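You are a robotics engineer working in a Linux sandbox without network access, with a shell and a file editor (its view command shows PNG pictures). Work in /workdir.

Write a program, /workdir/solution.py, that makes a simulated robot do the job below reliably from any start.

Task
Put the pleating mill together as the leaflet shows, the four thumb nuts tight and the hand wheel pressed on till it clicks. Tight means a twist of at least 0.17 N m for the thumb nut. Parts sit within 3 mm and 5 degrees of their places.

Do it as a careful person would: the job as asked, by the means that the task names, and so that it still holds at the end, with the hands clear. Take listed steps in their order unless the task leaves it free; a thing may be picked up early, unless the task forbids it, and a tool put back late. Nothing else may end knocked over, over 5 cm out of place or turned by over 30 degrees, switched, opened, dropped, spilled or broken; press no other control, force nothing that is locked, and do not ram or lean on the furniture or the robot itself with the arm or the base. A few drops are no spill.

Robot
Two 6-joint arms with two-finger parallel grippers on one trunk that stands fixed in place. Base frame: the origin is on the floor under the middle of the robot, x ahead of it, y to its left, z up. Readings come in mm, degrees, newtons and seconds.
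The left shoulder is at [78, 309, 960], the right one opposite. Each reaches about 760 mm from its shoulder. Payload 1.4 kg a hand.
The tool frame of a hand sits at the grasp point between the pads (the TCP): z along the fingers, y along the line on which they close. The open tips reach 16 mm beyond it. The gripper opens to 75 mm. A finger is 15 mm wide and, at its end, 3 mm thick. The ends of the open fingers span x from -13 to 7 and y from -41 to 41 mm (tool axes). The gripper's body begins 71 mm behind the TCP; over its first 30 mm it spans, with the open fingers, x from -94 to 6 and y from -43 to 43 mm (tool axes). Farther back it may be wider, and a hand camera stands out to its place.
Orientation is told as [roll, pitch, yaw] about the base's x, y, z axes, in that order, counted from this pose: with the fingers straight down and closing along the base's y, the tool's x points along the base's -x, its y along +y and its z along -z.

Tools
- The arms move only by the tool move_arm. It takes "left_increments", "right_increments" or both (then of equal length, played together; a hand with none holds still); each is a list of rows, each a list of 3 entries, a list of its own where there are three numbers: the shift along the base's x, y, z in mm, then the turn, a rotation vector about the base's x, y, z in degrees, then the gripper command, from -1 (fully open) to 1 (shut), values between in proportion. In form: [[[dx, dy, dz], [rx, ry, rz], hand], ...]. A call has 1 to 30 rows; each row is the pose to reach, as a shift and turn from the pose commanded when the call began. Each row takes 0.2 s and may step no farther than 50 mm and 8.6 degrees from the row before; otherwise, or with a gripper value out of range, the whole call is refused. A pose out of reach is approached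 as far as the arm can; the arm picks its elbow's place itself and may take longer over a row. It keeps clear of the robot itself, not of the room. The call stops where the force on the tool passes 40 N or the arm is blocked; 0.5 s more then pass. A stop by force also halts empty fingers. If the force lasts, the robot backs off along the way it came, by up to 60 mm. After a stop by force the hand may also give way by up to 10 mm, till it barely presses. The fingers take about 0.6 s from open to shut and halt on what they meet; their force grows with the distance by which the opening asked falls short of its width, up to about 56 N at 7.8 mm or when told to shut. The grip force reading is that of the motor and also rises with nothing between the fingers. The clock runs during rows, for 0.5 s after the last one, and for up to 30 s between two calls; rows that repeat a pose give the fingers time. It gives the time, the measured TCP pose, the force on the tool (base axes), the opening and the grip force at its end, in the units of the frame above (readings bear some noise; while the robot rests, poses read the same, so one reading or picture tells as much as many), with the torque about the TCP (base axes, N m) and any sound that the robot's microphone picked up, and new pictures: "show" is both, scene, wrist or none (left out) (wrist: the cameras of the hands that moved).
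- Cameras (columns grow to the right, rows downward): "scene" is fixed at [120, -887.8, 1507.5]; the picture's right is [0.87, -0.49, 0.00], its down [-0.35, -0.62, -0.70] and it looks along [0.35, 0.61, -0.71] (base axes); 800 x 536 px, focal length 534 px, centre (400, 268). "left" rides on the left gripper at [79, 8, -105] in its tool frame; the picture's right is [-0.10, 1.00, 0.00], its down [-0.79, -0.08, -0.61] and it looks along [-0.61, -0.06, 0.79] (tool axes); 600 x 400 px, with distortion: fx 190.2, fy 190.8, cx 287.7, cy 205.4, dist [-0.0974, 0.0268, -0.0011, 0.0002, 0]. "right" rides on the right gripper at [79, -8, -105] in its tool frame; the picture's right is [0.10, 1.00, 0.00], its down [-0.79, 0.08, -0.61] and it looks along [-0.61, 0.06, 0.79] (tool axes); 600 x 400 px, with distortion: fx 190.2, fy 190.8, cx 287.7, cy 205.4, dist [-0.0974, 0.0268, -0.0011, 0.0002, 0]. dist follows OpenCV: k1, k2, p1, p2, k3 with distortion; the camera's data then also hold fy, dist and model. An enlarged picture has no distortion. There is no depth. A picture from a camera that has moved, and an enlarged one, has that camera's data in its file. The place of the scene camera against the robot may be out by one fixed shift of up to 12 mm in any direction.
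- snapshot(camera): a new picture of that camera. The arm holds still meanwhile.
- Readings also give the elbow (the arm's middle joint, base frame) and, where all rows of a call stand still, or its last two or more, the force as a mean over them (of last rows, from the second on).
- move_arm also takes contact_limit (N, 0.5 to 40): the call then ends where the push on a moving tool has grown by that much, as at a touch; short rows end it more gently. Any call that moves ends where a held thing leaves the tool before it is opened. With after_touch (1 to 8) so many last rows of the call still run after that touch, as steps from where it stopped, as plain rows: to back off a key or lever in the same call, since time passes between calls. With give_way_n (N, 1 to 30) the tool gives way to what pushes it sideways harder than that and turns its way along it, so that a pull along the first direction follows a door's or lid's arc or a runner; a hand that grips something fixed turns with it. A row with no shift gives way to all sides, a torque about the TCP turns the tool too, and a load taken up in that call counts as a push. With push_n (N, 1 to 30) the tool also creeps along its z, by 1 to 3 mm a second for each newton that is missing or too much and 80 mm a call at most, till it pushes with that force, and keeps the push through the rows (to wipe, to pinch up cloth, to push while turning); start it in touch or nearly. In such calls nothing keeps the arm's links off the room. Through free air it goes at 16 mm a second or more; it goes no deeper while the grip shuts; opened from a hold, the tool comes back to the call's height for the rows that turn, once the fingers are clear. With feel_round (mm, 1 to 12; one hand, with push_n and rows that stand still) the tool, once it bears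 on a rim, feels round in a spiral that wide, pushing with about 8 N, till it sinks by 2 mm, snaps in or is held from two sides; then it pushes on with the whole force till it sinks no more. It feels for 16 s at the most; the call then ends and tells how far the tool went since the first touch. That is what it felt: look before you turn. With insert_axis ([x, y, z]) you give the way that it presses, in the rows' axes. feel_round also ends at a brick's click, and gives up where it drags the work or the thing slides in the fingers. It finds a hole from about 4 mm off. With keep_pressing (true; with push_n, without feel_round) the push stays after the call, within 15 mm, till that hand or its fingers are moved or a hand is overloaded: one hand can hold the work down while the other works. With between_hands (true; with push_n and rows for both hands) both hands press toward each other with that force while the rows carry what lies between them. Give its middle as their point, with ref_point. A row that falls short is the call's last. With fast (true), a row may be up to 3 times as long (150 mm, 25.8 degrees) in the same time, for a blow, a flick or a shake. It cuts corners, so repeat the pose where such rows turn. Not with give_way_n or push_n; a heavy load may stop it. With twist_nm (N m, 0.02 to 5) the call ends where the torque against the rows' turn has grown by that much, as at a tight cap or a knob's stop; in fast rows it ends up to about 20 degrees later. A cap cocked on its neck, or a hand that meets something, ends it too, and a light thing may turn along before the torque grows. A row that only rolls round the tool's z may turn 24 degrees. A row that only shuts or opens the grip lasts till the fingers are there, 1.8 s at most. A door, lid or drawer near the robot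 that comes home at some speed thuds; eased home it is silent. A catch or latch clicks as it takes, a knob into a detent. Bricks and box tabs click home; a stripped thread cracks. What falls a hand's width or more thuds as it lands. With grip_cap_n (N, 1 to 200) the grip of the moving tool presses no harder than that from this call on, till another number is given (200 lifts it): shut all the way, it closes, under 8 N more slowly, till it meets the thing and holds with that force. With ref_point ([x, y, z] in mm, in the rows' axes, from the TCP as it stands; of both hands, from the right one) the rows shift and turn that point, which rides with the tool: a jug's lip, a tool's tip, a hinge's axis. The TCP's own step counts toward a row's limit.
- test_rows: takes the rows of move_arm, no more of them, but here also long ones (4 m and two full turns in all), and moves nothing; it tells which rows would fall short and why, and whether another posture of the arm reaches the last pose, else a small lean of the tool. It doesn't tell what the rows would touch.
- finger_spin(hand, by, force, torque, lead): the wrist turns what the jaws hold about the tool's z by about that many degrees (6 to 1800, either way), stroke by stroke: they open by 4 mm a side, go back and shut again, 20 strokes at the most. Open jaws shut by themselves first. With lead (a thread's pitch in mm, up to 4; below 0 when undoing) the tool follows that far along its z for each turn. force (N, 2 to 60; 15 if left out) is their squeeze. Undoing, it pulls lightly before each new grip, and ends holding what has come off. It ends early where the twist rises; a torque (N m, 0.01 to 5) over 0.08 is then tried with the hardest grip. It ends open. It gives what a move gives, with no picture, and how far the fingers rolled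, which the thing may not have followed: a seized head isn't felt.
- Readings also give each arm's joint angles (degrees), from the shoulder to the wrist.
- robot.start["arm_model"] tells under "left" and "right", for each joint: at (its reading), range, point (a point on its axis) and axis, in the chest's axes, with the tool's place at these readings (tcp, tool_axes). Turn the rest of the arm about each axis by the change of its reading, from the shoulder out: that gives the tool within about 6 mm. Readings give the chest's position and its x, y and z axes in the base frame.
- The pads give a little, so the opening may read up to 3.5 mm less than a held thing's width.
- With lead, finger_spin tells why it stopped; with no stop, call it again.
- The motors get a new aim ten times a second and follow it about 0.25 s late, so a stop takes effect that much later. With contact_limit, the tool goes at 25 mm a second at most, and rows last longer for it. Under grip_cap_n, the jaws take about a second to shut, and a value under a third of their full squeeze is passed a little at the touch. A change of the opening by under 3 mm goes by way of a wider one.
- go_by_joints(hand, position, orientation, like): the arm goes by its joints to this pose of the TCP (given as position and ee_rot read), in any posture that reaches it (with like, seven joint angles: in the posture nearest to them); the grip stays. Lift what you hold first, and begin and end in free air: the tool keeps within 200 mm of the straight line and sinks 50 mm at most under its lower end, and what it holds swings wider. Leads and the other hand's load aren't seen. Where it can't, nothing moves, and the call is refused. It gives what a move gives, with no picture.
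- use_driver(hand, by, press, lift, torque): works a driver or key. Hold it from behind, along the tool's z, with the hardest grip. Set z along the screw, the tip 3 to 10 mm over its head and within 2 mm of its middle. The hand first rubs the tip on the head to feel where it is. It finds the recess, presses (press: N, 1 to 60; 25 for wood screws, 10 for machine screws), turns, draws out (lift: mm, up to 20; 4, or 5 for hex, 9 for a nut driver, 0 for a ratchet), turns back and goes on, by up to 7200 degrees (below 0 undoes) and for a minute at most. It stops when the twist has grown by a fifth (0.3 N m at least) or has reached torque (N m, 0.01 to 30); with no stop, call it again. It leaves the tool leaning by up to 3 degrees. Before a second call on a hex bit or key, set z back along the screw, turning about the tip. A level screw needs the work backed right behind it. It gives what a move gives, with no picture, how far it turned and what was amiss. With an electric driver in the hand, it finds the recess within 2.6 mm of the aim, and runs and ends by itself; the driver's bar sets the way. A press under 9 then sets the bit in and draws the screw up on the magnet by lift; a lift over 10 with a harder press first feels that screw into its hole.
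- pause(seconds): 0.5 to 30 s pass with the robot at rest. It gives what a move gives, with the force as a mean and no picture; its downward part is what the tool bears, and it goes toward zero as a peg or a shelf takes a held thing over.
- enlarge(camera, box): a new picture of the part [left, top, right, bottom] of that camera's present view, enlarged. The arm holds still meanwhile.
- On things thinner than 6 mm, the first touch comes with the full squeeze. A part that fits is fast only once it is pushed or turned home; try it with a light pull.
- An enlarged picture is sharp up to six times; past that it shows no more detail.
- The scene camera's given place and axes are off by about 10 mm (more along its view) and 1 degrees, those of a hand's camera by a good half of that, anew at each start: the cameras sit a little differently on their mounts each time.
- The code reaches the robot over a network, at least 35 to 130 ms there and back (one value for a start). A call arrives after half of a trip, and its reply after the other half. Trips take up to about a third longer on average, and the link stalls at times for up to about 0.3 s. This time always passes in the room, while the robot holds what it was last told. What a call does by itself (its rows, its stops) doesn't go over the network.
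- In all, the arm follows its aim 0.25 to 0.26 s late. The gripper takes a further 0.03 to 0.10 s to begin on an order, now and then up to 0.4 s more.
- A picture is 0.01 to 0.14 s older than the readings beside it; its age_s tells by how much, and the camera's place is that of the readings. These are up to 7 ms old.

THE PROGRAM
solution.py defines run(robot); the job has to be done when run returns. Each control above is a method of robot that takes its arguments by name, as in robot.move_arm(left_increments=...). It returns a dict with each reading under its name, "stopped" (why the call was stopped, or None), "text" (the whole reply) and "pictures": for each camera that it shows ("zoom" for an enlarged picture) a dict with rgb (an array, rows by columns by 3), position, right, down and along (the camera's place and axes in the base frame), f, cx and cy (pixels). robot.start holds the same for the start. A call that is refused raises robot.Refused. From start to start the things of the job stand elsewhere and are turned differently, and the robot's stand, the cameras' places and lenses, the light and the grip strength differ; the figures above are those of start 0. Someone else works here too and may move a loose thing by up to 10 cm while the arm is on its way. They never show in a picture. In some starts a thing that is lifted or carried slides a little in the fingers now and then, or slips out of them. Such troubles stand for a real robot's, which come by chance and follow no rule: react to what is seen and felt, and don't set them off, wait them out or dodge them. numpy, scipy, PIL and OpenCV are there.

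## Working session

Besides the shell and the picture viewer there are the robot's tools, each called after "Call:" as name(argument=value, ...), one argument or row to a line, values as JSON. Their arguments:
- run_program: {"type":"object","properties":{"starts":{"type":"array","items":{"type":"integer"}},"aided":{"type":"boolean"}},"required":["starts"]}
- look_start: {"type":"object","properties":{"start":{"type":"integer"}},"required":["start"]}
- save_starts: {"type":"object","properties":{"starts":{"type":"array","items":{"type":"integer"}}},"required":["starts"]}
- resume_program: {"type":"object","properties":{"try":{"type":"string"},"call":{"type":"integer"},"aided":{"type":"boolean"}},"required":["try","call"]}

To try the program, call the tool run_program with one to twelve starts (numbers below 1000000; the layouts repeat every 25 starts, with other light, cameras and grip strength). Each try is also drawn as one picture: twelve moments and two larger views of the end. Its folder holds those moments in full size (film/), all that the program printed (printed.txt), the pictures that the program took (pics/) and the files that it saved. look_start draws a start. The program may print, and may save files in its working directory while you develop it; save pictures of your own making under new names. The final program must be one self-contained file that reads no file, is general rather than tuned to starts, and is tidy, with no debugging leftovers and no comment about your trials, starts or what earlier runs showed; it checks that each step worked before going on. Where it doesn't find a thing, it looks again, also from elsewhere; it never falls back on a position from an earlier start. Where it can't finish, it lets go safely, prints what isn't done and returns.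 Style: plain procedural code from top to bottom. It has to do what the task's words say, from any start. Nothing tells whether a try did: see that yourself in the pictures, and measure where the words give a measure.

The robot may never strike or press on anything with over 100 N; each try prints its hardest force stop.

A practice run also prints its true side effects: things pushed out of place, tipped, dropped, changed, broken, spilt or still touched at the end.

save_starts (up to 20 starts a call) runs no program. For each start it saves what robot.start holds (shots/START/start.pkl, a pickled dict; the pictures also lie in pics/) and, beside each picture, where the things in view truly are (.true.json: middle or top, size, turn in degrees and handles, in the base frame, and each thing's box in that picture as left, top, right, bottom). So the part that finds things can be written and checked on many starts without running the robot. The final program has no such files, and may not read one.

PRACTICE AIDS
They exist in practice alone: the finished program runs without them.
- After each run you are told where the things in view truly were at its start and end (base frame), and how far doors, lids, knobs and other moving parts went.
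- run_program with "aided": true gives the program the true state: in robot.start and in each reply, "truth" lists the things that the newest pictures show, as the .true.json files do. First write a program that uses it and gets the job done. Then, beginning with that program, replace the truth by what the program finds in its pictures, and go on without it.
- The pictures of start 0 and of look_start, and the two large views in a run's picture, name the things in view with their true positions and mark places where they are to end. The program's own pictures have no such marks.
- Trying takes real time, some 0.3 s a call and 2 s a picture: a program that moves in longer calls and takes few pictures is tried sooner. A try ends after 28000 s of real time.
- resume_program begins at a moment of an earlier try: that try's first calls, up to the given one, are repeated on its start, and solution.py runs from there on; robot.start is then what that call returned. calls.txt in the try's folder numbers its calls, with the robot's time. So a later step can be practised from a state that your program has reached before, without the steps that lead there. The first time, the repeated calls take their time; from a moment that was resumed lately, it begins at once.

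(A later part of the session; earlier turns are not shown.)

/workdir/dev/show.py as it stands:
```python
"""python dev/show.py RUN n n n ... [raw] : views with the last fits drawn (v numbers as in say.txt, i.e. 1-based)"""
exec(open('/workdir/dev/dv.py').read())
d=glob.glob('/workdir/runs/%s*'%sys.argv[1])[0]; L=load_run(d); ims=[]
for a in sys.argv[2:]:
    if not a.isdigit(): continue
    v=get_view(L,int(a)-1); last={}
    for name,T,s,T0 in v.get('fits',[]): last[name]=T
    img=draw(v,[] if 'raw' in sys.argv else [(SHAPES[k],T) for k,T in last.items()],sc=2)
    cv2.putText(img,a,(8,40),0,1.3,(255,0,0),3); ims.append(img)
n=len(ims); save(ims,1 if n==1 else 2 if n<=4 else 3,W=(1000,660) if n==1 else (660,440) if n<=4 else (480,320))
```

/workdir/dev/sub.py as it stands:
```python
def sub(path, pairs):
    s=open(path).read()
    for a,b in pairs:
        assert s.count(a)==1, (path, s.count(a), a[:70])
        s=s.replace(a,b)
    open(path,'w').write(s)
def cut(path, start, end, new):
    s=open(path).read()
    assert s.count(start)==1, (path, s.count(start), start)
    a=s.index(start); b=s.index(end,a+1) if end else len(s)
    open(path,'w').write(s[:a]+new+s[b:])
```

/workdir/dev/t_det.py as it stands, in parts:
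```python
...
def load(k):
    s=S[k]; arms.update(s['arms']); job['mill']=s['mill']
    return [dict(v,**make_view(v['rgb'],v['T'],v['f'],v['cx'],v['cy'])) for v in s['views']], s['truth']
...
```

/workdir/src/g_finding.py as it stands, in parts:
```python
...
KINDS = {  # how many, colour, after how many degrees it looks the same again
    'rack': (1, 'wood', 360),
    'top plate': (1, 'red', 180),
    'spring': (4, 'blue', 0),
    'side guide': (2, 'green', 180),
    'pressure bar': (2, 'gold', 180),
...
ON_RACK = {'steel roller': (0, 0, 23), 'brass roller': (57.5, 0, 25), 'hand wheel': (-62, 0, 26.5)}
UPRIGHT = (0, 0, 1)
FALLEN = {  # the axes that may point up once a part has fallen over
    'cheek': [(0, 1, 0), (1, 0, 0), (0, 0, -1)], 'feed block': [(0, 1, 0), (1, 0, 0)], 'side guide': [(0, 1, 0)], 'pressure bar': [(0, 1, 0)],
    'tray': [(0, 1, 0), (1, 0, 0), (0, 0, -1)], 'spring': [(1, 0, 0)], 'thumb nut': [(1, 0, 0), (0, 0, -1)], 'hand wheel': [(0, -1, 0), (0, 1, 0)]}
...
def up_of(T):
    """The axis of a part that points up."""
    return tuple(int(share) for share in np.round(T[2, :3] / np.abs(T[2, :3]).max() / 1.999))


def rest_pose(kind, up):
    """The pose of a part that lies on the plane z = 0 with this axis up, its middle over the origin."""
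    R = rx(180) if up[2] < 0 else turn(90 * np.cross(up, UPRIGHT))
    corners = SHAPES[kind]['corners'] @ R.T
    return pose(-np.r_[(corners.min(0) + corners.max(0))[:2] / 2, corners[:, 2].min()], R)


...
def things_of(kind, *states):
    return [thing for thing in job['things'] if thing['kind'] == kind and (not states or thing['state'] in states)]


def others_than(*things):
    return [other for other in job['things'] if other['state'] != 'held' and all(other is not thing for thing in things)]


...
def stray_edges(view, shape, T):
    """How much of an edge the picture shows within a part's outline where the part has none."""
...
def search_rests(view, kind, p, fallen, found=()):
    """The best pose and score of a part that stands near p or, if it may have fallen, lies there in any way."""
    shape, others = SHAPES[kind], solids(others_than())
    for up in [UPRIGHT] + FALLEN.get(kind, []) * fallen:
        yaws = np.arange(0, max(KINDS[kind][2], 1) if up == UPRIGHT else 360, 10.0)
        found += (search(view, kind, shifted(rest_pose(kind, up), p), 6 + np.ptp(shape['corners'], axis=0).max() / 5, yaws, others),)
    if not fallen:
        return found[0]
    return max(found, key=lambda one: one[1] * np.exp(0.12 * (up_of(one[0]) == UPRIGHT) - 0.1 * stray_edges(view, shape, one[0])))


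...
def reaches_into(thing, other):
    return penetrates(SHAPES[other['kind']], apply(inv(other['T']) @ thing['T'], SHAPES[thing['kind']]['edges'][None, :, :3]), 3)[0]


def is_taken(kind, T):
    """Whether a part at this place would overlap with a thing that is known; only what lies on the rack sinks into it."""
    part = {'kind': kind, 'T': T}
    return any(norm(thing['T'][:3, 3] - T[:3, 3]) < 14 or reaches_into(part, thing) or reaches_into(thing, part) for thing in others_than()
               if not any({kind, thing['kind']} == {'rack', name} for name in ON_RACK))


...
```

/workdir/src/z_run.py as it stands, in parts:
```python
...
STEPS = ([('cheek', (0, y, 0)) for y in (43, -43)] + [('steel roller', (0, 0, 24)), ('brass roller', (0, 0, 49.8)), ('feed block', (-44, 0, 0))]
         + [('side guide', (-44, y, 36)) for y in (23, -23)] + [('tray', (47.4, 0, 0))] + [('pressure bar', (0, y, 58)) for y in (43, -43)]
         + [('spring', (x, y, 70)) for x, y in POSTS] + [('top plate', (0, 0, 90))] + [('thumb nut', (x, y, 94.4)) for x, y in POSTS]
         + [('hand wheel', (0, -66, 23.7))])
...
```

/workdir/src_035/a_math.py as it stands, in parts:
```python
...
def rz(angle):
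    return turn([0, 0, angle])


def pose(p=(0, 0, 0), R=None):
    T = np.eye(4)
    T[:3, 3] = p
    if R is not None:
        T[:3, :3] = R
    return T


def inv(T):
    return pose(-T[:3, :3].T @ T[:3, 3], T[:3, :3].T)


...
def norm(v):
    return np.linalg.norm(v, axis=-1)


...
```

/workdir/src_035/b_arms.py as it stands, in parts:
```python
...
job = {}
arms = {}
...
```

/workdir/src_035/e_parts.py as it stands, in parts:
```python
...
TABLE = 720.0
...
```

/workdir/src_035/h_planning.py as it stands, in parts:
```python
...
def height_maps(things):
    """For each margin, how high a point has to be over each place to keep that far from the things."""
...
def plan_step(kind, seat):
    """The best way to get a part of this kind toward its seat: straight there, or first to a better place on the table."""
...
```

```bash
cd /workdir; for r in runs/036*; do echo "== $r"; grep 'DROP\|MARK\|confirm\|forget\|PUSH\|Trace' $r/say.txt | awk '/DROP [a-z]/{on=1} /MARK/{if(on)print "   ...", $1, "next"; on=0} on' | cut -c1-125 | awk '!/confirm/ || ($0 !~ / 0\.[012][0-9] \[/)' | head -24; done
```

```text
== runs/036_start250
 298 c186 v74 DROP steel roller [ 524.33 -304.06  839.29]
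 307 c192 v74 forget steel roller [ 530.23 -304.21  849.2 ]
 311 c196 v76 confirm rack [ 500.56 -347.1   720.11] (0, 0, 1) -21.19 0.37 [0.37 0.86 1.  ]
 351 c220 v88 confirm steel roller [ 534.12 -296.89  738.46] (0, 0, 1) 7.75 0.34 [0.36 0.97 0.93]
 376 c226 v90 forget steel roller [ 530.01 -298.67  737.93]
 382 c230 v92 confirm rack [ 500.33 -346.6   720.59] (0, 0, 1) -21.00 0.37 [0.37 0.86 1.  ]
 426 c258 v108 confirm steel roller [ 530.63 -298.82  738.37] (0, 0, 1) -0.36 0.32 [0.34 0.97 0.93]
 441 c261 v109 forget steel roller [ 530.63 -298.82  738.37]
 446 c265 v111 confirm rack [ 500.8  -346.53  720.23] (0, 0, 1) -21.07 0.37 [0.37 0.86 1.  ]
 508 c301 v130 confirm steel roller [ 532.79 -307.41  732.63] (0, 0, 1) -171.99 0.36 [0.37 0.88 0.98]
== runs/036_start251
 175 c117 v54 DROP cheek [576.99 144.97 783.74]
 183 c123 v54 forget cheek [582.23 142.88 791.11]
 186 c127 v56 confirm cheek [573.38 143.88 719.2 ] (0, 0, 1) 167.58 0.50 [0.56 1.   0.93]
   ... 277 next
 339 c212 v85 DROP brass roller [ 670.88 -324.08  826.25]
 347 c218 v85 forget brass roller [ 684.33 -325.25  848.63]
 351 c222 v87 confirm rack [ 610.53 -335.35  726.11] (0, 0, 1) 7.79 0.65 [0.64 1.   1.  ]
   ... 394 next
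 712 c459 v176 DROP spring [ 362.42 -233.22  806.47]
 720 c465 v176 forget spring [ 362.55 -232.94  806.77]
 724 c469 v178 confirm spring [ 361.36 -230.03  720.24] (0, 0, 1) 0.00 0.56 [0.27 1.   0.97]
   ... 762 next
 781 c506 v192 DROP spring [ 492.94 -187.16  830.65]
 789 c512 v192 forget spring [ 492.91 -189.47  830.86]
   ... 996 next
== runs/036_start252
 524 c345 v144 DROP tray [ 597.31 -589.86  795.22]
 532 c351 v144 forget tray [ 598.38 -591.92  798.45]
 535 c355 v146 confirm tray [ 595.7  -589.54  719.66] (0, 0, 1) 168.90 0.32 [0.43 1.   1.  ]
 616 c401 v163 PUSH tray right [-11.69   2.3    0.  ] [ 598.95 -194.71  764.34] 24.00 34.52 1.65
 624 c406 v165 PUSH tray right [-13.66  -1.58   0.  ] [ 600.51 -179.46  763.34] 24.00 30.50 1.65
 630 c411 v167 PUSH tray right [-16.12  -3.94   0.  ] [ 604.07 -174.11  761.12] 28.00 28.28 1.82
 636 c416 v169 PUSH tray right [-13.92  -1.14   0.  ] [ 600.47 -180.99  763.79] 24.00 30.78 1.65
   ... 653 next
 670 c438 v176 DROP pressure bar [ 376.16 -154.21  819.24]
 679 c444 v176 forget pressure bar [ 375.99 -153.77  819.34]
 682 c448 v178 confirm pressure bar [ 373.93 -152.94  719.18] (0, 0, 1) 142.61 0.80 [0.36 1.   0.99]
   ... 716 next
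1006 c636 v239 DROP spring [386.92  45.86 806.61]
1015 c642 v239 forget spring [386.18  46.03 806.  ]
1024 c647 v241 confirm spring [419.59 -11.72 727.35] (1, 0, 0) -52.34 0.61 [0.61 1.   1.  ]
   ... 1102 next
1192 c735 v266 DROP spring [384.89 -48.74 773.15]
1200 c741 v266 forget spring [385.58 -48.51 774.51]
1204 c745 v268 confirm spring [390.8  -46.77 720.03] (0, 0, 1) -0.00 0.32 [0.56 1.   1.  ]
1738 c1061 v350 forget spring [378.92 -81.24 727.51]
1742 c1065 v352 confirm spring [379.   -83.55 719.97] (0, 0, 1) -0.00 0.31 [0.57 1.   1.  ]
== runs/036_start254
 277 c181 v75 DROP brass roller [507.28  21.96 859.58]
 285 c187 v75 forget brass roller [514.23  28.01 871.18]
 294 c192 v77 confirm rack [ 556.9  -209.24  721.62] (0, 0, 1) 0.06 0.33 [0.33 1.   1.  ]
 294 c193 v78 confirm brass roller [564.14  28.86 743.59] (0, 0, 1) -0.31 0.45 [0.33 0.39 0.  ]
 326 c196 v79 forget brass roller [564.14  28.86 743.59]
 331 c200 v81 confirm rack [ 556.61 -206.78  722.48] (0, 0, 1) 0.55 0.40 [0.4  0.98 1.  ]
 358 c224 v94 confirm brass roller [ 611.71 -210.19  738.42] (0, 0, 1) 0.69 0.31 [0.33 0.85 0.96]
 374 c227 v95 forget brass roller [ 611.71 -210.19  738.42]
 379 c231 v97 confirm rack [ 553.67 -213.52  725.38] (0, 0, 1) 0.70 0.74 [0.74 1.   1.  ]
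 379 c232 v98 confirm brass roller [ 606.63 -216.74  738.33] (0, 0, 1) 0.95 0.34 [0.37 0.63 0.94]
 398 c235 v99 forget brass roller [ 606.63 -216.74  738.33]
 403 c239 v101 confirm rack [ 553.49 -213.63  725.08] (0, 0, 1) 0.72 0.74 [0.74 1.   1.  ]
== runs/036_start255
 144 c90 v45 DROP cheek [528.44  50.07 792.39]
 153 c96 v45 forget cheek [532.75  47.17 800.02]
 157 c100 v47 confirm cheek [471.3  101.76 776.45] (0, 0, -1) -62.14 0.50 [0.55 1.   0.91]
   ... 256 next
 283 c161 v65 DROP cheek [467.42  90.76 881.58]
 292 c167 v65 forget cheek [465.49  90.87 879.71]
 296 c171 v67 confirm cheek [404.42 128.33 726.84] (0, 1, 0) -48.62 0.37 [0.08 1.   0.82]
   ... 398 next
1057 c648 v261 DROP spring [457.81   8.71 829.26]
1066 c654 v261 forget spring [456.55   7.66 828.69]
1075 c659 v263 confirm spring [416.38  -0.47 719.96] (0, 0, 1) 0.00 0.35 [0.43 1.   1.  ]
1088 c663 v264 forget spring [416.38  -0.47 719.96]
1107 c677 v273 confirm spring [415.06  -1.11 720.07] (0, 0, 1) 0.00 0.42 [0.49 1.   1.  ]
1122 c683 v275 forget spring [421.43  -1.6  720.19]
1141 c697 v284 confirm spring [415.28  -1.4  719.95] (0, 0, 1) -0.00 0.43 [0.47 1.   1.  ]
1153 c700 v285 forget spring [415.28  -1.4  719.95]
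1173 c714 v294 confirm spring [415.26  -1.66 719.97] (0, 0, 1) -0.00 0.41 [0.45 1.   1.  ]
1762 c1039 v370 forget spring [393.08  -7.98 720.  ]
1779 c1052 v378 confirm spring [398.31 -18.41 727.42] (1, 0, 0) -49.07 0.56 [0.56 1.   1.  ]
1779 c1052 v378 PUSH spring right [-48.37 -43.42   0.  ] [338.36 -51.12 741.1 ] 8.00 115.74 -19.20
1820 c1061 v379 forget spring [ 287.56 -104.86  727.2 ]
1824 c1065 v381 confirm spring [303.19 -99.58 720.02] (0, 0, 1) 0.00 0.32 [0.48 1.   1.  ]
1831 c1067 v382 forget spring [303.19 -99.58 720.02]
1836 c1071 v384 confirm spring [303.46 -99.91 720.06] (0, 0, 1) -0.00 0.31 [0.47 1.   1.  ]
== runs/036_start257
 142 c93 v49 DROP cheek [481.05 169.93 803.7 ]
 150 c99 v49 forget cheek [484.03 168.08 805.47]
 175 c109 v55 confirm cheek [410.41 224.79 727.32] (0, 1, 0) -10.81 0.59 [0.11 1.   0.88]
   ... 603 next
== runs/036_start259
 351 c229 v95 DROP feed block [670.47 190.97 773.47]
 361 c235 v95 forget feed block [674.74 190.09 779.15]
 364 c239 v97 confirm feed block [649.86 189.49 717.11] (0, 0, 1) 92.47 0.73 [0.27 1.   1.  ]
   ... 447 next
 600 c376 v141 DROP tray [ 571.66 -143.22  841.87]
 609 c382 v141 forget tray [ 571.67 -142.71  841.27]
 614 c386 v143 confirm tray [ 448.9  -272.92  721.03] (0, 0, 1) 101.24 0.39 [0.34 0.93 1.  ]
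 661 c414 v154 PUSH tray right [-20.44   0.46   0.  ] [608.78 -85.13 764.3 ] 28.00 17.10 2.73
   ... 682 next
 747 c471 v172 DROP pressure bar [488.41 139.63 753.52]
 756 c477 v172 forget pressure bar [490.07 138.76 757.32]
 760 c481 v174 confirm pressure bar [487.2  142.02 719.21] (0, 0, 1) 112.57 0.60 [0.3 1.  1. ]
   ... 851 next
1174 c736 v257 DROP thumb nut [ 549.95 -138.94  835.  ]
1183 c742 v257 forget thumb nut [ 550.29 -138.38  835.73]
1188 c746 v259 confirm thumb nut [ 588.77 -184.26  736.02] (0, 0, -1) 162.43 0.44 [0.44 1.   1.  ]
   ... 1370 next
1391 c869 v283 DROP thumb nut [ 582.92 -399.64  797.09]
1399 c875 v283 forget thumb nut [ 584.44 -398.47  801.38]
1402 c879 v285 confirm thumb nut [ 581.18 -397.68  719.93] (0, 0, 1) -0.00 0.46 [0.26 1.   0.99]
   ... 1596 next
== runs/036_start260
 229 c156 v76 DROP steel roller [ 454.63 -232.12  842.3 ]
 238 c162 v76 forget steel roller [ 458.13 -230.57  845.23]
 242 c166 v78 confirm rack [ 443.19 -236.67  722.09] (0, 0, 1) 2.07 0.47 [0.47 0.86 1.  ]
   ... 279 next
 487 c320 v136 DROP tray [ 671.51 -159.97  805.17]
 495 c326 v136 forget tray [ 673.31 -160.24  806.97]
 498 c330 v138 confirm tray [ 668.12 -157.91  718.59] (0, 0, 1) 95.32 0.55 [0.47 1.   1.  ]
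 570 c371 v153 PUSH tray right [-13.16  -0.01   0.  ] [599.44 -86.35 763.4 ] 28.00 19.23 2.19
   ... 589 next
 935 c609 v237 DROP top plate [ 537.48 -420.02  798.88]
 943 c615 v237 forget top plate [ 539.52 -419.49  800.9 ]
 947 c619 v239 confirm top plate [ 537.53 -419.2   718.52] (0, 0, 1) 19.70 0.88 [0.87 1.   1.  ]
   ... 984 next
1005 c658 v253 DROP thumb nut [360.34 -51.05 766.73]
1013 c664 v253 forget thumb nut [360.83 -51.36 766.63]
1017 c668 v255 confirm thumb nut [361.83 -50.9  720.11] (0, 0, 1) 0.00 0.52 [0.26 1.   1.  ]
   ... 1219 next
1415 c906 v306 DROP thumb nut [ 487.27 -142.78  840.45]
1424 c912 v306 forget thumb nut [ 487.6  -142.45  840.84]
1429 c916 v308 confirm thumb nut [ 456.02 -156.42  735.9 ] (0, 0, -1) -1.57 0.33 [0.33 1.   1.  ]
   ... 1633 next
```

```bash
cd /workdir; awk '$1>=1596' runs/036_start259/say.txt | grep -v ' down \| mill \| held ' | cut -c1-150 | awk '/MARK/{c++} c>=2' | head -70; grep -h ' ON ' runs/036*/say.txt | cut -c1-110
```

```text
1806 c1104 v333 MARK thumb nut
1806 c1104 v333 PUSH thumb nut right [-63.5 -13.9   0. ] [ 607.5  -180.16  741.57] 24.00 28.95 -18.60
1824 c1107 v334 recheck thumb nut [-3.    6.03 -1.77 -0.01 -0.01 -8.  ] 0.33 [0.33 1.   1.  ]
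1836 c1111 v334 pushed [5.02 0.32 2.11]
1840 c1113 v334 forget thumb nut [ 519.66 -201.88  737.78]
1844 c1116 v335 candidate thumb nut [ 522.32 -201.36  735.97] 0.76
1844 c1117 v336 confirm thumb nut [ 522.17 -201.57  735.96] (0, 0, -1) -74.77 0.47 [0.47 1.   1.  ]
1844 c1117 v336 PUSH thumb nut right [-63.57 -13.54   0.  ] [ 545.09 -195.22  741.14] 8.00 27.58 -19.20
1864 c1120 v337 recheck thumb nut [ -0.88   2.91  -3.47  -0.    -0.01 -12.  ] 0.47 [0.49 0.58 1.  ]
1874 c1123 v337 pushed [ 0.73 -0.63 -1.03]
1877 c1125 v337 forget thumb nut [ 455.68 -214.23  739.43]
1881 c1128 v338 candidate thumb nut [ 494.45 -222.87  735.99] 0.78
1881 c1129 v339 confirm thumb nut [ 494.46 -223.06  735.94] (0, 0, -1) -161.24 0.46 [0.46 1.   1.  ]
1881 c1129 v339 PUSH thumb nut right [-64.   -11.34   0.  ] [ 517.67 -217.49  741.11] 8.00 58.77 -19.20
1900 c1132 v340 recheck thumb nut [  0.16   1.74  -1.92  -0.01   0.   -12.  ] 0.48 [0.48 0.61 1.  ]
1910 c1135 v340 pushed [ 2.02 -0.16  0.72]
1914 c1137 v340 forget thumb nut [ 428.88 -235.14  737.85]
1918 c1140 v341 candidate thumb nut [ 467.61 -245.95  720.  ] 0.77
1918 c1141 v342 confirm thumb nut [ 469.02 -245.89  736.05] (0, 0, -1) -154.48 0.53 [0.53 1.   1.  ]
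1918 c1141 v342 PUSH thumb nut right [-64.44  -8.53   0.  ] [ 492.5  -241.34  741.23] 8.00 87.30 -19.20
1938 c1144 v343 recheck thumb nut [ 0.31 -2.96 -2.32 -0.01  0.02 -4.  ] 0.41 [0.41 0.59 1.  ]
1948 c1147 v343 pushed [ 0.52 -0.23 -1.52]
1952 c1149 v343 forget thumb nut [ 401.72 -253.6   738.37]
1956 c1152 v344 candidate thumb nut [ 430.24 -265.6   720.01] 0.75
1956 c1153 v345 confirm thumb nut [ 431.65 -265.79  736.06] (0, 0, -1) -148.52 0.47 [0.47 1.   1.  ]
1956 c1153 v345 PUSH thumb nut right [-64.73  -5.96   0.  ] [ 451.04 -264.01  741.24] 8.00 110.33 -19.20
1973 c1156 v346 recheck thumb nut [  0.68  -4.9   -2.15   0.03   0.   -12.  ] 0.37 [0.37 1.   1.  ]
1993 c1164 v346 pushed [ 2.21 -1.55  0.38]
1996 c1166 v346 forget thumb nut [ 362.34 -273.61  738.2 ]
2000 c1169 v347 candidate thumb nut [ 357.94 -274.81  720.02] 0.79
2000 c1170 v348 confirm thumb nut [ 358.91 -274.7   736.07] (0, 0, -1) -155.45 0.49 [0.49 1.   1.  ]
2000 c1170 v348 PUSH thumb nut right [-64.77  -5.48   0.  ] [ 382.43 -271.28  741.25] 8.00 98.46 -19.20
2016 c1173 v349 recheck thumb nut [-2.98 -3.31 -4.21  0.   -0.    4.  ] 0.49 [0.52 0.56 1.  ]
2028 c1177 v349 pushed [ 1.2  -0.   -0.04]
2031 c1179 v349 forget thumb nut [ 289.9  -278.8   740.28]
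2035 c1182 v350 candidate thumb nut [ 344.79 -288.3   735.95] 0.79
2035 c1183 v351 confirm thumb nut [ 344.35 -288.41  735.88] (0, 0, -1) 52.76 0.50 [0.49 1.   1.  ]
2035 c1183 v351 PUSH thumb nut right [-64.95  -2.65   0.  ] [ 368.11 -286.01  741.06] 8.00 90.14 -19.20
2052 c1186 v352 recheck thumb nut [-0.47 -2.72 -3.26 -0.    0.01  8.  ] 0.44 [0.44 0.61 1.  ]
2062 c1189 v352 pushed [ 0.71 -0.91  0.22]
2065 c1191 v352 forget thumb nut [ 276.64 -290.85  739.14]
2069 c1194 v353 candidate thumb nut [ 316.25 -306.23  735.97] 0.81
2069 c1195 v354 confirm thumb nut [ 315.86 -306.36  736.06] (0, 0, -1) 179.73 0.50 [0.49 1.   1.  ]
2069 c1195 v354 PUSH thumb nut right [-64.98   1.62   0.  ] [ 339.77 -305.52  741.29] 8.00 70.96 -19.12
2085 c1198 v355 recheck thumb nut [ 1.86 -0.76 -1.02 -0.01  0.01 -8.  ] 0.38 [0.38 0.68 1.  ]
2089 c1201 v355 !! move_arm None thud, thud
2095 c1201 v355 pushed [ 2.7  -1.12  0.38]
2098 c1203 v355 forget thumb nut [ 249.07 -303.87  737.08]
2174 c1248 v369 candidate thumb nut [744.14 393.24 731.36] 0.23
2174 c1249 v370 confirm thumb nut [758.99 392.56 731.22] (1, 0, 0) 88.92 0.05 [0.1  1.   0.43]
1217 c765 v268 ON [-0.03 -1.35  0.78 -0.83 -0.19 -0.24] [0.32]
1441 c906 v296 ON [ 0.01 -0.37  0.3  -0.53  0.19  0.01] [0.08]
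1674 c1035 v323 ON [ 0.01  0.14 -0.77 -0.83 -0.07 -0.11] [0.51]
1060 c694 v266 ON [ 0.05 -1.32  0.3  -1.45  0.09 -0.26] [0.38]
1246 c807 v287 ON [ 0.55  0.31  2.97 -0.01 -0.17 -0.1 ] [2.68]
1251 c813 v291 ON [ 1.    0.38  2.96  0.45 -0.47 -0.27] [2.88 0.43]
1501 c955 v321 ON [ 1.    0.52 -0.05 -0.87  0.3  -0.18] [1.]
```

```bash
cd /workdir; awk '$1>=1219 && $1<=1300' runs/036_start260/say.txt | grep -v ' down ' | cut -c1-130 | head -42; python dev/show.py 036_start260 281 286 292 308
```

```text
1219 c786 v278 mill [-0.88  1.63  0.96 -0.06 -0.03  0.12] 0.67 [ 0.25  0.28 -0.1 ] 0.82 63
1219 c786 v278 SITS thumb nut [ 0.14  0.05 -0.41 -0.24  0.08 -0.  ] 0.38 93
1219 c786 v278 MARK thumb nut
1219 c786 v278 PLAN thumb nut right True 8.54 23.20 [-2.47  0.   20.04] [(array([ 577.66, -190.39,  739.99]), 20, 30), (array([ 53
1225 c789 v279 recheck thumb nut [-0.34 -3.01  0.63 -0.01  0.01  0.  ] 0.59 [0.59 1.   1.  ]
1227 c791 v280 recheck thumb nut [ 0.06 -0.94 -0.93 -0.01 -0.01 -0.  ] 0.40 [0.4 1.  1. ]
1231 c793 v280 at grasp [-0.85  0.68  1.83  0.05  0.02 -0.48] [4.8, -0.2, -0.7]
1232 c794 v280 shut 22.30 58.90
1234 c795 v280 lifted [-0.61  0.23 28.47]
1234 c796 v281 held 4 [ 3.29 -0.11 -1.31 -0.1  -2.83  0.03] 0.36
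1240 c800 v283 held 0 [-0.13 -0.02  0.17 -0.02  0.19  0.01] 0.37
1240 c800 v283 mill [-0.56  1.38 -0.5   0.59  0.08  0.13] 0.55 [ 0.08 -0.31  0.22] 0.70 180
1242 c803 v285 held 0 [-0.09 -0.01  0.07 -0.01  0.21  0.01] 0.35
1242 c803 v285 mill [ 0.84 -1.26 -0.26  0.05 -0.   -0.05] 0.56 [-0.02 -0.35  0.13] 0.69 170
1242 c803 v285 line up [ 0.44  1.47  1.91  0.08 -0.28  0.26] 1.55
1246 c805 v285 lower -4.50 [ 0.68  0.15  2.73  0.1  -0.11 -0.06] [5.8, 1.5, 4.2]
1246 c807 v287 held 0 [-0.03 -0.    0.02 -0.02  0.02  0.01] 0.36
1246 c807 v287 mill [ 0.02  0.02 -0.12  0.13  0.04  0.04] 0.54 [ 0.02 -0.36  0.08] 0.66 157
1246 c807 v287 ON [ 0.55  0.31  2.97 -0.01 -0.17 -0.1 ] [2.68]
1249 c810 v289 held 0 [-0.03  0.01  0.01 -0.    0.08  0.  ] 0.35
1249 c810 v289 mill [-0.21 -0.15 -0.18 -0.09  0.03 -0.06] 0.55 [-0.01 -0.33  0.09] 0.69 165
1249 c810 v289 line up [ 0.61  0.24  0.8   0.35 -0.26 -0.25] 0.68
1251 c811 v289 lower -4.50 [ 1.19  0.81  2.75  0.41 -0.54 -0.27] [5.8, 1.6, 5.9]
1251 c813 v291 held 0 [-0.03  0.01  0.02 -0.01  0.05  0.  ] 0.37
1251 c813 v291 mill [ 0.35  0.42 -0.23  0.01 -0.08 -0.  ] 0.54 [ 0.01 -0.35  0.11] 0.66 159
1251 c813 v291 ON [ 1.    0.38  2.96  0.45 -0.47 -0.27] [2.88 0.43]
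1254 c815 v291 stroke 88.00
1258 c820 v293 mill [-0.39  0.69  0.7  -0.04  0.   -0.1 ] 0.57 [ 0.09 -0.47  0.08] 0.64 180
1258 c820 v293 SITS thumb nut [-0.21 -0.03  6.25 -0.04 -0.07  0.  ] 0.40 91
1258 c820 v293 ready [ 2.89  1.56  3.2  -0.13 -0.13  0.22]
1267 c823 v293 turned 6.25 175.55 [0.0, 0.13, 0.06] 58.70 22.40
1273 c828 v295 mill [ 0.31 -0.67  0.14 -0.    0.02 -0.09] 0.59 [ 0.12 -0.42 -0.02] 0.66 186
1273 c828 v295 SITS thumb nut [ 0.17  0.09  5.66 -0.16  0.02 -0.  ] 0.40 91
1273 c828 v295 ready [-1.17 -0.05 -1.86 -0.09 -0.02  0.31]
1282 c831 v295 turned 5.66 174.63 [-0.22, 0.53, 0.1] 58.70 22.60
1286 c833 v295 ready [0.35 0.19 1.27 0.02 0.32 1.04]
1292 c836 v295 turned 5.05 175.04 [-0.05, 0.0, 0.07] 58.90 22.60
1296 c838 v295 ready [ 1.14 -0.8   0.38  0.28  0.31  0.96]
```

View /workdir/pics/m.png

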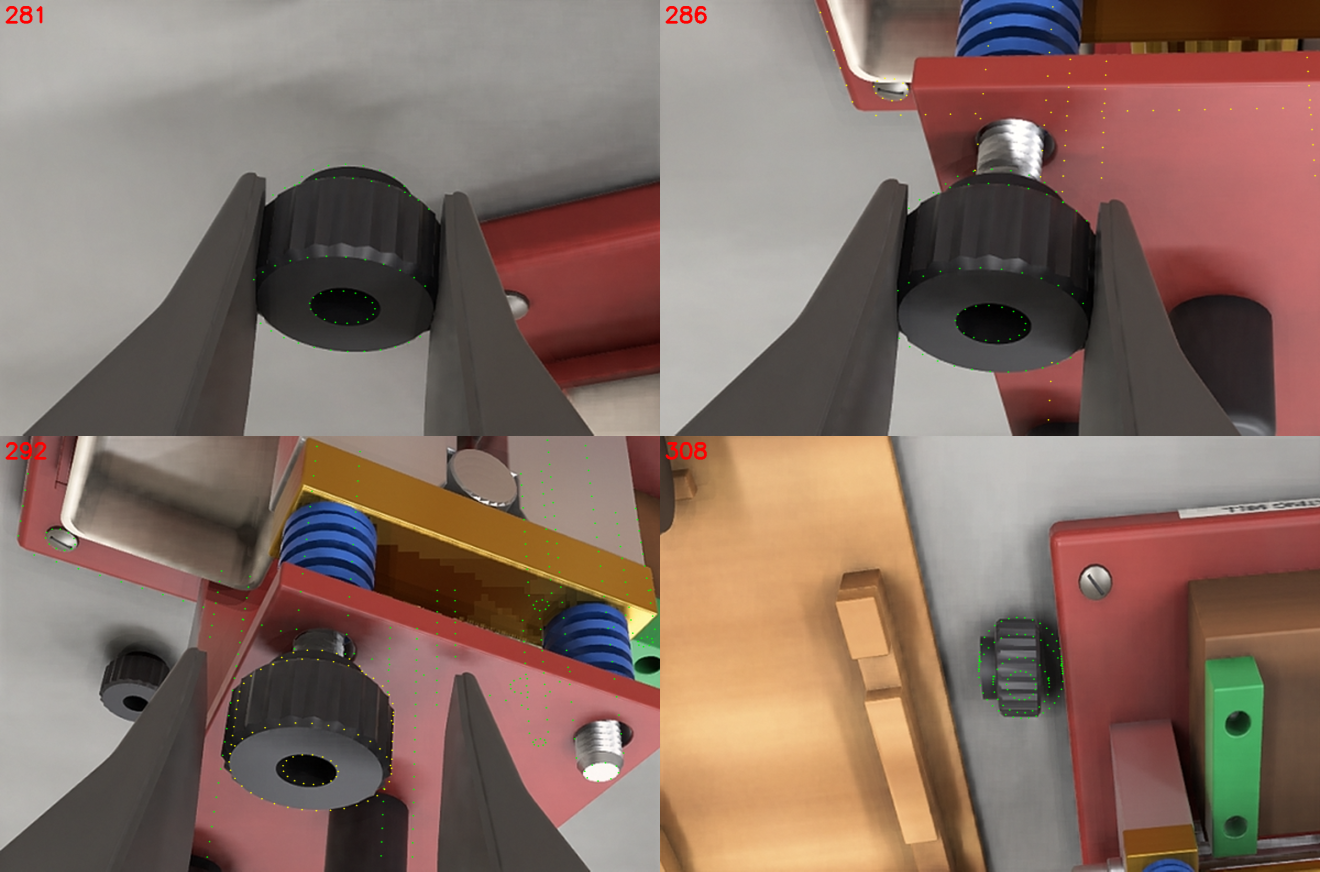

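```bash
cd /workdir; awk '$1>=175' runs/036_start257/say.txt | grep -v ' down \| mill ' | cut -c1-210 | head -34; echo; awk '$1>=1204' runs/036_start252/say.txt | grep 'PLAN\|shut\|put' | cut -c1-200 | head -8
```

```text
 175 c108 v54 candidate cheek [414.79 224.2  728.75] 0.25
 175 c109 v55 confirm cheek [410.41 224.79 727.32] (0, 1, 0) -10.81 0.59 [0.11 1.   0.88]
 175 c109 v55 candidate cheek [ 521.71 -102.57  739.96] 0.25
 175 c110 v56 confirm cheek [558.89 -68.61 730.86] (0, 0, 1) 144.81 0.11 [0.11 0.74 1.  ]
 196 c113 v57 candidate cheek [746.35 208.86 755.05] 0.27
 196 c114 v58 confirm cheek [772.05 202.85 778.09] (0, 0, -1) -120.54 0.17 [0.21 1.   0.81]
 196 c114 v58 candidate cheek [739.69 174.62 729.08] 0.25
 196 c115 v59 confirm cheek [786.48 195.3  778.05] (0, 0, -1) 13.97 0.19 [0.3  1.   0.62]
 196 c115 v59 candidate cheek [739.83 174.73 729.  ] 0.25
 196 c116 v60 confirm cheek [776.57 194.33 777.98] (0, 0, -1) 7.94 0.18 [0.29 1.   0.65]
 196 c116 v60 candidate cheek [739.71 174.65 729.06] 0.25
 196 c117 v61 confirm cheek [776.52 194.32 778.05] (0, 0, -1) 9.66 0.18 [0.28 1.   0.64]
 196 c117 v61 candidate cheek [748.51 174.48 720.27] 0.25
 196 c118 v62 confirm cheek [769.83 212.67 729.41] (0, 1, 0) 6.47 0.17 [0.16 1.   0.81]
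 196 c118 v62 candidate cheek [750.42 151.93 755.18] 0.24
 196 c119 v63 confirm cheek [769.68 212.72 729.32] (0, 1, 0) 6.48 0.17 [0.23 1.   0.75]
 196 c119 v63 candidate cheek [770.42 213.03 729.06] 0.21
 196 c120 v64 confirm cheek [788.69 195.68 719.95] (0, 0, 1) 5.73 0.20 [0.31 1.   0.68]
 196 c120 v64 candidate cheek [719.02 171.62 729.14] 0.21
 196 c121 v65 confirm cheek [722.65 171.99 729.04] (0, 1, 0) 96.75 0.15 [0.22 1.   0.74]
 196 c121 v65 candidate cheek [759.38 180.61 720.01] 0.20
 196 c122 v66 confirm cheek [777.02 194.24 777.79] (0, 0, -1) 41.01 0.19 [0.29 1.   0.65]
 274 c131 v69 candidate cheek [740.85 216.99 755.06] 0.23
 274 c132 v70 confirm cheek [766.37 190.42 778.2 ] (0, 0, -1) 11.58 0.10 [0.14 0.87 0.68]
 274 c132 v70 candidate cheek [783.42 108.9  754.8 ] 0.18
 274 c133 v71 confirm cheek [815.58 117.05 719.72] (0, 0, 1) 158.88 0.13 [0.22 0.94 0.69]
 274 c133 v71 candidate cheek [760.99 165.94 754.84] 0.18
 274 c134 v72 confirm cheek [795.18 152.73 777.99] (0, 0, -1) 172.75 0.17 [0.25 0.94 0.68]
 307 c137 v73 candidate cheek [747.41 111.58 755.2 ] 0.20
 307 c138 v74 confirm cheek [793.23 118.41 720.38] (0, 0, 1) 8.71 0.18 [0.31 1.   0.63]
 307 c138 v74 candidate cheek [761.04  41.98 754.87] 0.20
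 307 c139 v75 confirm cheek [761.73  42.45 754.5 ] (1, 0, 0) 92.66 0.20 [0.23 1.   0.43]
 307 c139 v75 candidate cheek [768.24 149.19 777.87] 0.18
 307 c140 v76 confirm cheek [791.59 135.64 777.94] (0, 0, -1) -168.78 0.15 [0.34 1.   0.45]

1204 c745 v268 PLAN spring right True 4.18 15.00 [ 0.   0.  21.5] [(array([390.8 , -46.77, 741.53]), 0, 73), (array([ 480.95, -224.28,  822.5 ]), 0, 46)] [35. 23.]
1217 c751 v270 shut 23.30 53.50
1220 c753 v270 PLAN spring right True 5.63 15.00 [ 1.41  0.   23.38] [(array([394.99, -48.81, 740.84]), 16, 33), (array([ 480.71, -222.89,  824.38]), 16, 54)] [35. 23.]
1239 c763 v272 shut 13.90 50.60
1401 c860 v303 put [ 2.54  0.57 -3.5  -0.04 -0.12 -0.03]
1404 c862 v303 PLAN spring right True 4.18 15.00 [ 0.   0.  21.5] [(array([370.23, -89.29, 741.5 ]), 0, 91), (array([ 480.95, -224.28,  822.5 ]), 0, 46)] [35. 23.]
1420 c871 v305 shut 19.40 52.60
1424 c873 v305 PLAN spring right True 5.63 15.00 [-1.41  0.   23.38] [(array([367.38, -84.02, 742.52]), 16, 44), (array([ 480.7 , -225.67,  824.38]), 16, 30)] [35. 23.]
```

```bash
cd /workdir; grep -v ' down \| mill \|candidate' runs/036_start257/say.txt | awk '$1>=60' | awk '!/confirm/ || ($0 !~ / 0\.[012][0-9] \[/)' | cut -c1-180 | sed -n '14,62p'
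```

```text
 111 c72 v38 confirm spring [512.42 105.77 720.13] (0, 0, 1) 0.00 0.62 [0.62 1.   1.  ]
 111 c73 v39 confirm feed block [625.54 279.25 718.93] (0, 0, 1) 122.09 0.57 [0.6  1.   0.95]
 111 c74 v40 confirm thumb nut [436.66  41.33 720.  ] (0, 0, 1) -0.00 0.50 [0.5 1.  1. ]
 111 c75 v41 confirm thumb nut [338.59  -9.73 720.2 ] (0, 0, 1) 0.00 0.48 [0.48 1.   1.  ]
 111 c76 v42 confirm thumb nut [343.91 -86.34 720.33] (0, 0, 1) -0.00 0.48 [0.48 1.   1.  ]
 120 c81 v44 confirm spring [399.01 235.75 720.14] (0, 0, 1) 0.00 0.49 [0.49 1.   1.  ]
 120 c82 v45 confirm side guide [361.08 165.03 719.77] (0, 0, 1) 75.01 0.57 [0.57 1.   1.  ]
 120 c83 v46 confirm cheek [455.39 213.53 719.17] (0, 0, 1) 116.98 0.39 [0.42 1.   0.93]
 120 c83 v46 MARK cheek
 120 c83 v46 PLAN cheek left True 5.73 18.00 [17.68  0.   52.07] [(array([447.28, 229.11, 771.28]), 32, 105), (array([488.92, -37.  , 783.07]), 32, 54)] [38. 26.]
 129 c85 v47 recheck cheek [-0.32 -1.83 -2.57 -0.03 -0.02  0.46] 0.52 [0.57 1.   0.91]
 129 c85 v47 recheck spring [ 1.57  2.46 -0.1  -0.01  0.   -0.  ] 0.60 [0.6 1.  1. ]
 132 c87 v48 recheck cheek [-0.54  0.13 -0.57 -0.04  0.04  0.37] 0.40 [0.45 1.   0.89]
 136 c89 v48 at grasp [-0.23  0.38 -0.11 -0.26 -0.26  0.05] [0.0, 0.1, 0.7]
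 137 c90 v48 shut 17.80 56.30
 139 c91 v48 lifted [ 0.56 -0.02 27.53]
 139 c92 v49 held 4 [ 0.81  0.21 -0.37 -0.22 -0.26 -0.47] 0.56
 142 c93 v49 DROP cheek [481.05 169.93 803.7 ]
 145 c96 v49 ASIDE
 148 c98 v49 opened [ 0.4  -0.    0.37]
 150 c99 v49 forget cheek [484.03 168.08 805.47]
 175 c109 v55 confirm cheek [410.41 224.79 727.32] (0, 1, 0) -10.81 0.59 [0.11 1.   0.88]
 513 c177 v98 PLAN cheek right False 11.78 18.00 [-26.31   0.    45.01] [(array([600.37, -81.9 , 763.44]), 44, 15), (array([ 452.82, -400.  ,  765.01]), 44, 73)] [38. 30.]
 537 c180 v99 recheck cheek [ 3.27 -0.93 -0.67  0.2  -0.17  0.16] 0.56 [0.62 1.   0.9 ]
 542 c183 v100 recheck cheek [-4.83 -1.61  0.87  0.07 -0.01  0.19] 0.47 [0.51 1.   0.92]
 548 c186 v100 at grasp [-0.43 -0.23 -1.66  0.09 -0.33 -0.16] [0.4, 0.1, 1.7]
 549 c187 v100 shut 17.80 55.90
 551 c188 v100 lifted [-1.88 -0.85 23.56]
 551 c189 v101 held 4 [ 2.72 -0.25 -3.95  0.07  0.05  0.09] 0.64
 557 c191 v102 held 0 [ 0.02  0.04 -0.07  0.05 -0.05  0.06] 0.66
 560 c193 v102 put [ 1.82 -0.7   0.41 -0.08  0.03  0.1 ]
 562 c194 v102 opened [-1.81 -0.97 -1.28]
 564 c195 v102 PLAN cheek right True 4.41 18.00 [14.67  0.   48.54] [(array([ 463.41, -400.61,  768.54]), 20, 131), (array([491.93, -37.01, 779.54]), 20, 57)] [38. 26.]
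 566 c197 v103 recheck cheek [-1.49  1.8  -3.   -0.17  0.03  0.34] 0.64 [0.7 1.  0.9]
 569 c199 v104 recheck cheek [-0.25 -1.87 -0.05 -0.14 -0.02 -0.35] 0.65 [0.7  1.   0.93]
 573 c201 v104 at grasp [-0.92  0.36 -1.14 -0.19 -0.21 -0.26] [3.7, -0.8, -0.9]
 574 c202 v104 shut 17.80 56.10
 576 c203 v104 lifted [-1.73  0.57 26.52]
 576 c204 v105 held 4 [ 0.74 -0.14  0.29  0.5  -0.52  0.08] 0.46
 583 c208 v107 held 0 [-0.35 -0.08  0.07  0.03  0.56 -0.18] 0.66
 585 c210 v108 drift 2.66
 586 c213 v110 held 0 [ 0.02 -0.02 -0.02  0.11  0.05 -0.11] 0.68
 586 c213 v110 line up [-0.62  1.7   0.92  0.25  0.08  0.08] 1.84
 593 c216 v110 lower 93.00 [ 0.93 -0.23 93.92 -0.05 -0.31 -0.12] [-0.7, -0.9, -1.1]
 595 c217 v110 lower 61.50 [ 1.73  0.4  65.25  0.12 -0.51 -0.05] [0.4, -0.4, 0.2]
 596 c218 v110 lower 30.00 [ 1.75  0.08 33.1   0.03 -0.4  -0.09] [0.1, 1.0, -0.4]
 598 c219 v110 lower -1.50 [ 1.05  0.63  2.22  0.11 -0.49 -0.05] [-1.2, -0.1, 0.1]
 598 c221 v112 held 0 [-0.04  0.04  0.1   0.15  0.1  -0.03] 0.72
 598 c221 v112 IN cheek [ 1.63 -0.22  3.09  0.29 -0.75 -0.01] True 0.00
```

```bash
cd /workdir; cat > /tmp/e.py <<'EOF'
exec(open('dev/sub.py').read())
sub('src/g_finding.py', [
('''    if not fallen:
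        return found[0]
    return max(found, key=lambda one: one[1] * np.exp(0.12 * (up_of(one[0]) == UPRIGHT) - 0.1 * stray_edges(view, shape, one[0])))
''','''    plain = fallen and KINDS[kind][2] == 180
    return max(found, key=lambda one: one[1] * np.exp(0.12 * (up_of(one[0]) == UPRIGHT) - (plain and 0.1 * stray_edges(view, shape, one[0]))))
'''),
('''    """Whether a part at this place would overlap with a thing that is known; only what lies on the rack sinks into it."""
    part = {'kind': kind, 'T': T}
    return any(norm(thing['T'][:3, 3] - T[:3, 3]) < 14 or reaches_into(part, thing) or reaches_into(thing, part) for thing in others_than()
               if not any({kind, thing['kind']} == {'rack', name} for name in ON_RACK))
''','''    """Whether a thing is known to be at this place, or a part there would overlap with the mill or with one of its own kind."""
    part = {'kind': kind, 'T': T}
    firm = things_of('base') + things_of(kind, 'loose') + [thing for thing in job['things'] if thing['state'] == 'placed']
    return (any(norm(thing['T'][:3, 3] - T[:3, 3]) < 14 for thing in others_than())
            or any(reaches_into(part, thing) or reaches_into(thing, part) for thing in firm))
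'''),
])
EOF
python /tmp/e.py; cat > dev/t_right.py <<'EOF'
exec(open('/workdir/dev/dv.py').read()); exec(open('/workdir/src/z_run.py').read())
def say(*a): pass
L=pickle.load(open(glob.glob('/workdir/runs/%s*'%sys.argv[1])[0]+'/log.pkl','rb'))
states=list(L['states'].values())
rng=np.random.default_rng(1)
only=sys.argv[2:]
for k,(kind,p) in enumerate(STEPS):
    if kind not in FALLEN or k+1<len(STEPS) and STEPS[k+1][0]==kind or only and kind not in only: continue
    for up in FALLEN[kind]:
        row=[]
        for rep in range(4):
            a,j=pickle.loads(states[k][1]); arms.update(a); job.update(j)
            thing=things_of(kind,'loose')[0]
            for other in things_of(kind,'loose')[1:]: job['things']=[t for t in job['things'] if t is not other]
            while True:
                x,y=rng.uniform(370,620),rng.uniform(-450,200)
                if height_maps(others_than(thing))[4][int(x-120)-25:int(x-120)+25,int(y+850)-25:int(y+850)+25].max()<TABLE: break
            thing['T']=pose([x,y,TABLE],rz(rng.uniform(0,360)))@rest_pose(kind,up)
            t0=time.time(); seq=''
            for it in range(5):
                plan=plan_step(kind,pose(p))
                if plan is None: seq+='X'; break
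                seq+='%.0f%s,'%(plan['cost'],'a' if plan.get('askew') else '')
                if 'place' in plan: break
                thing['T']=plan['tools'][1]@inv(plan['grasp']); thing['relays']=thing.get('relays',0)+1
            row.append('(%d,%d) %s %.0fs'%(x,y,seq,time.time()-t0))
        print(kind,up,' | '.join(row),flush=True)
EOF
time python dev/t_right.py 035_start58
```

```text
cheek (0, 1, 0) (497,167) 17,21,4, 17s | (376,39) 15,4, 3s | (452,62) 20a,4, 3s | (435,37) 21a,4, 2s
cheek (1, 0, 0) (491,187) 10,4, 1s | (385,-33) 10,4, 1s | (497,39) 12,4, 3s | (390,105) 10,4, 1s
cheek (0, 0, -1) (517,-434) 18,16,4, 4s | (431,49) 18,16,4, 5s | (469,-446) 18,16,4, 5s | (430,-283) 18,16,4, 7s
feed block (0, 1, 0) (434,46) 13,6, 7s | (579,22) 15,19,6, 11s | (496,60) 24a,6, 5s | (470,-258) 13,6, 3s
feed block (1, 0, 0) (401,26) 13,6, 2s | (495,-439) 13,19,6, 8s | (422,138) 13,6, 4s | (435,101) 18a,6, 3s
side guide (0, 1, 0) (460,44) X 3s | (466,64) X 2s | (585,26) X 2s | (441,58) X 2s
tray (0, 1, 0) (505,53) X 11s | (522,-427) X 6s | (409,168) X 7s | (609,170) X 8s
tray (1, 0, 0) (604,-435) 22,30,9, 13s | (436,-262) 20,30,9, 13s | (521,-427) 20,30,9, 17s | (466,-437) 20,30,9, 20s
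tray (0, 0, -1) (449,-436) 25,30,9, 18s | (390,152) 26,30,9, 19s | (378,74) 30a,30,9, 19s | (558,-407) 25,30,9, 17s
pressure bar (0, 1, 0) (579,-413) X 4s | (516,-407) X 3s | (615,-448) X 3s | (384,-33) X 4s
spring (1, 0, 0) (440,85) X 2s | (401,74) X 1s | (419,-291) X 1s | (379,91) X 1s
thumb nut (1, 0, 0) (576,78) X 5s | (528,-202) X 4s | (420,-220) X 4s | (606,78) X 4s
thumb nut (0, 0, -1) (432,-384) X 2s | (529,-200) X 2s | (471,-255) X 2s | (441,165) X 2s
hand wheel (0, -1, 0) (470,-221) 18,5, 5s | (379,-390) 18,5, 4s | (617,22) 18,5, 6s | (382,-7) 18,5, 7s
hand wheel (0, 1, 0) (435,-195) 18,5, 7s | (409,-270) 18,5, 7s | (488,70) 18,5, 6s | (510,115) 18,5, 4s
real	6m15.598s
user	8m36.697s
sys	0m11.629s
```

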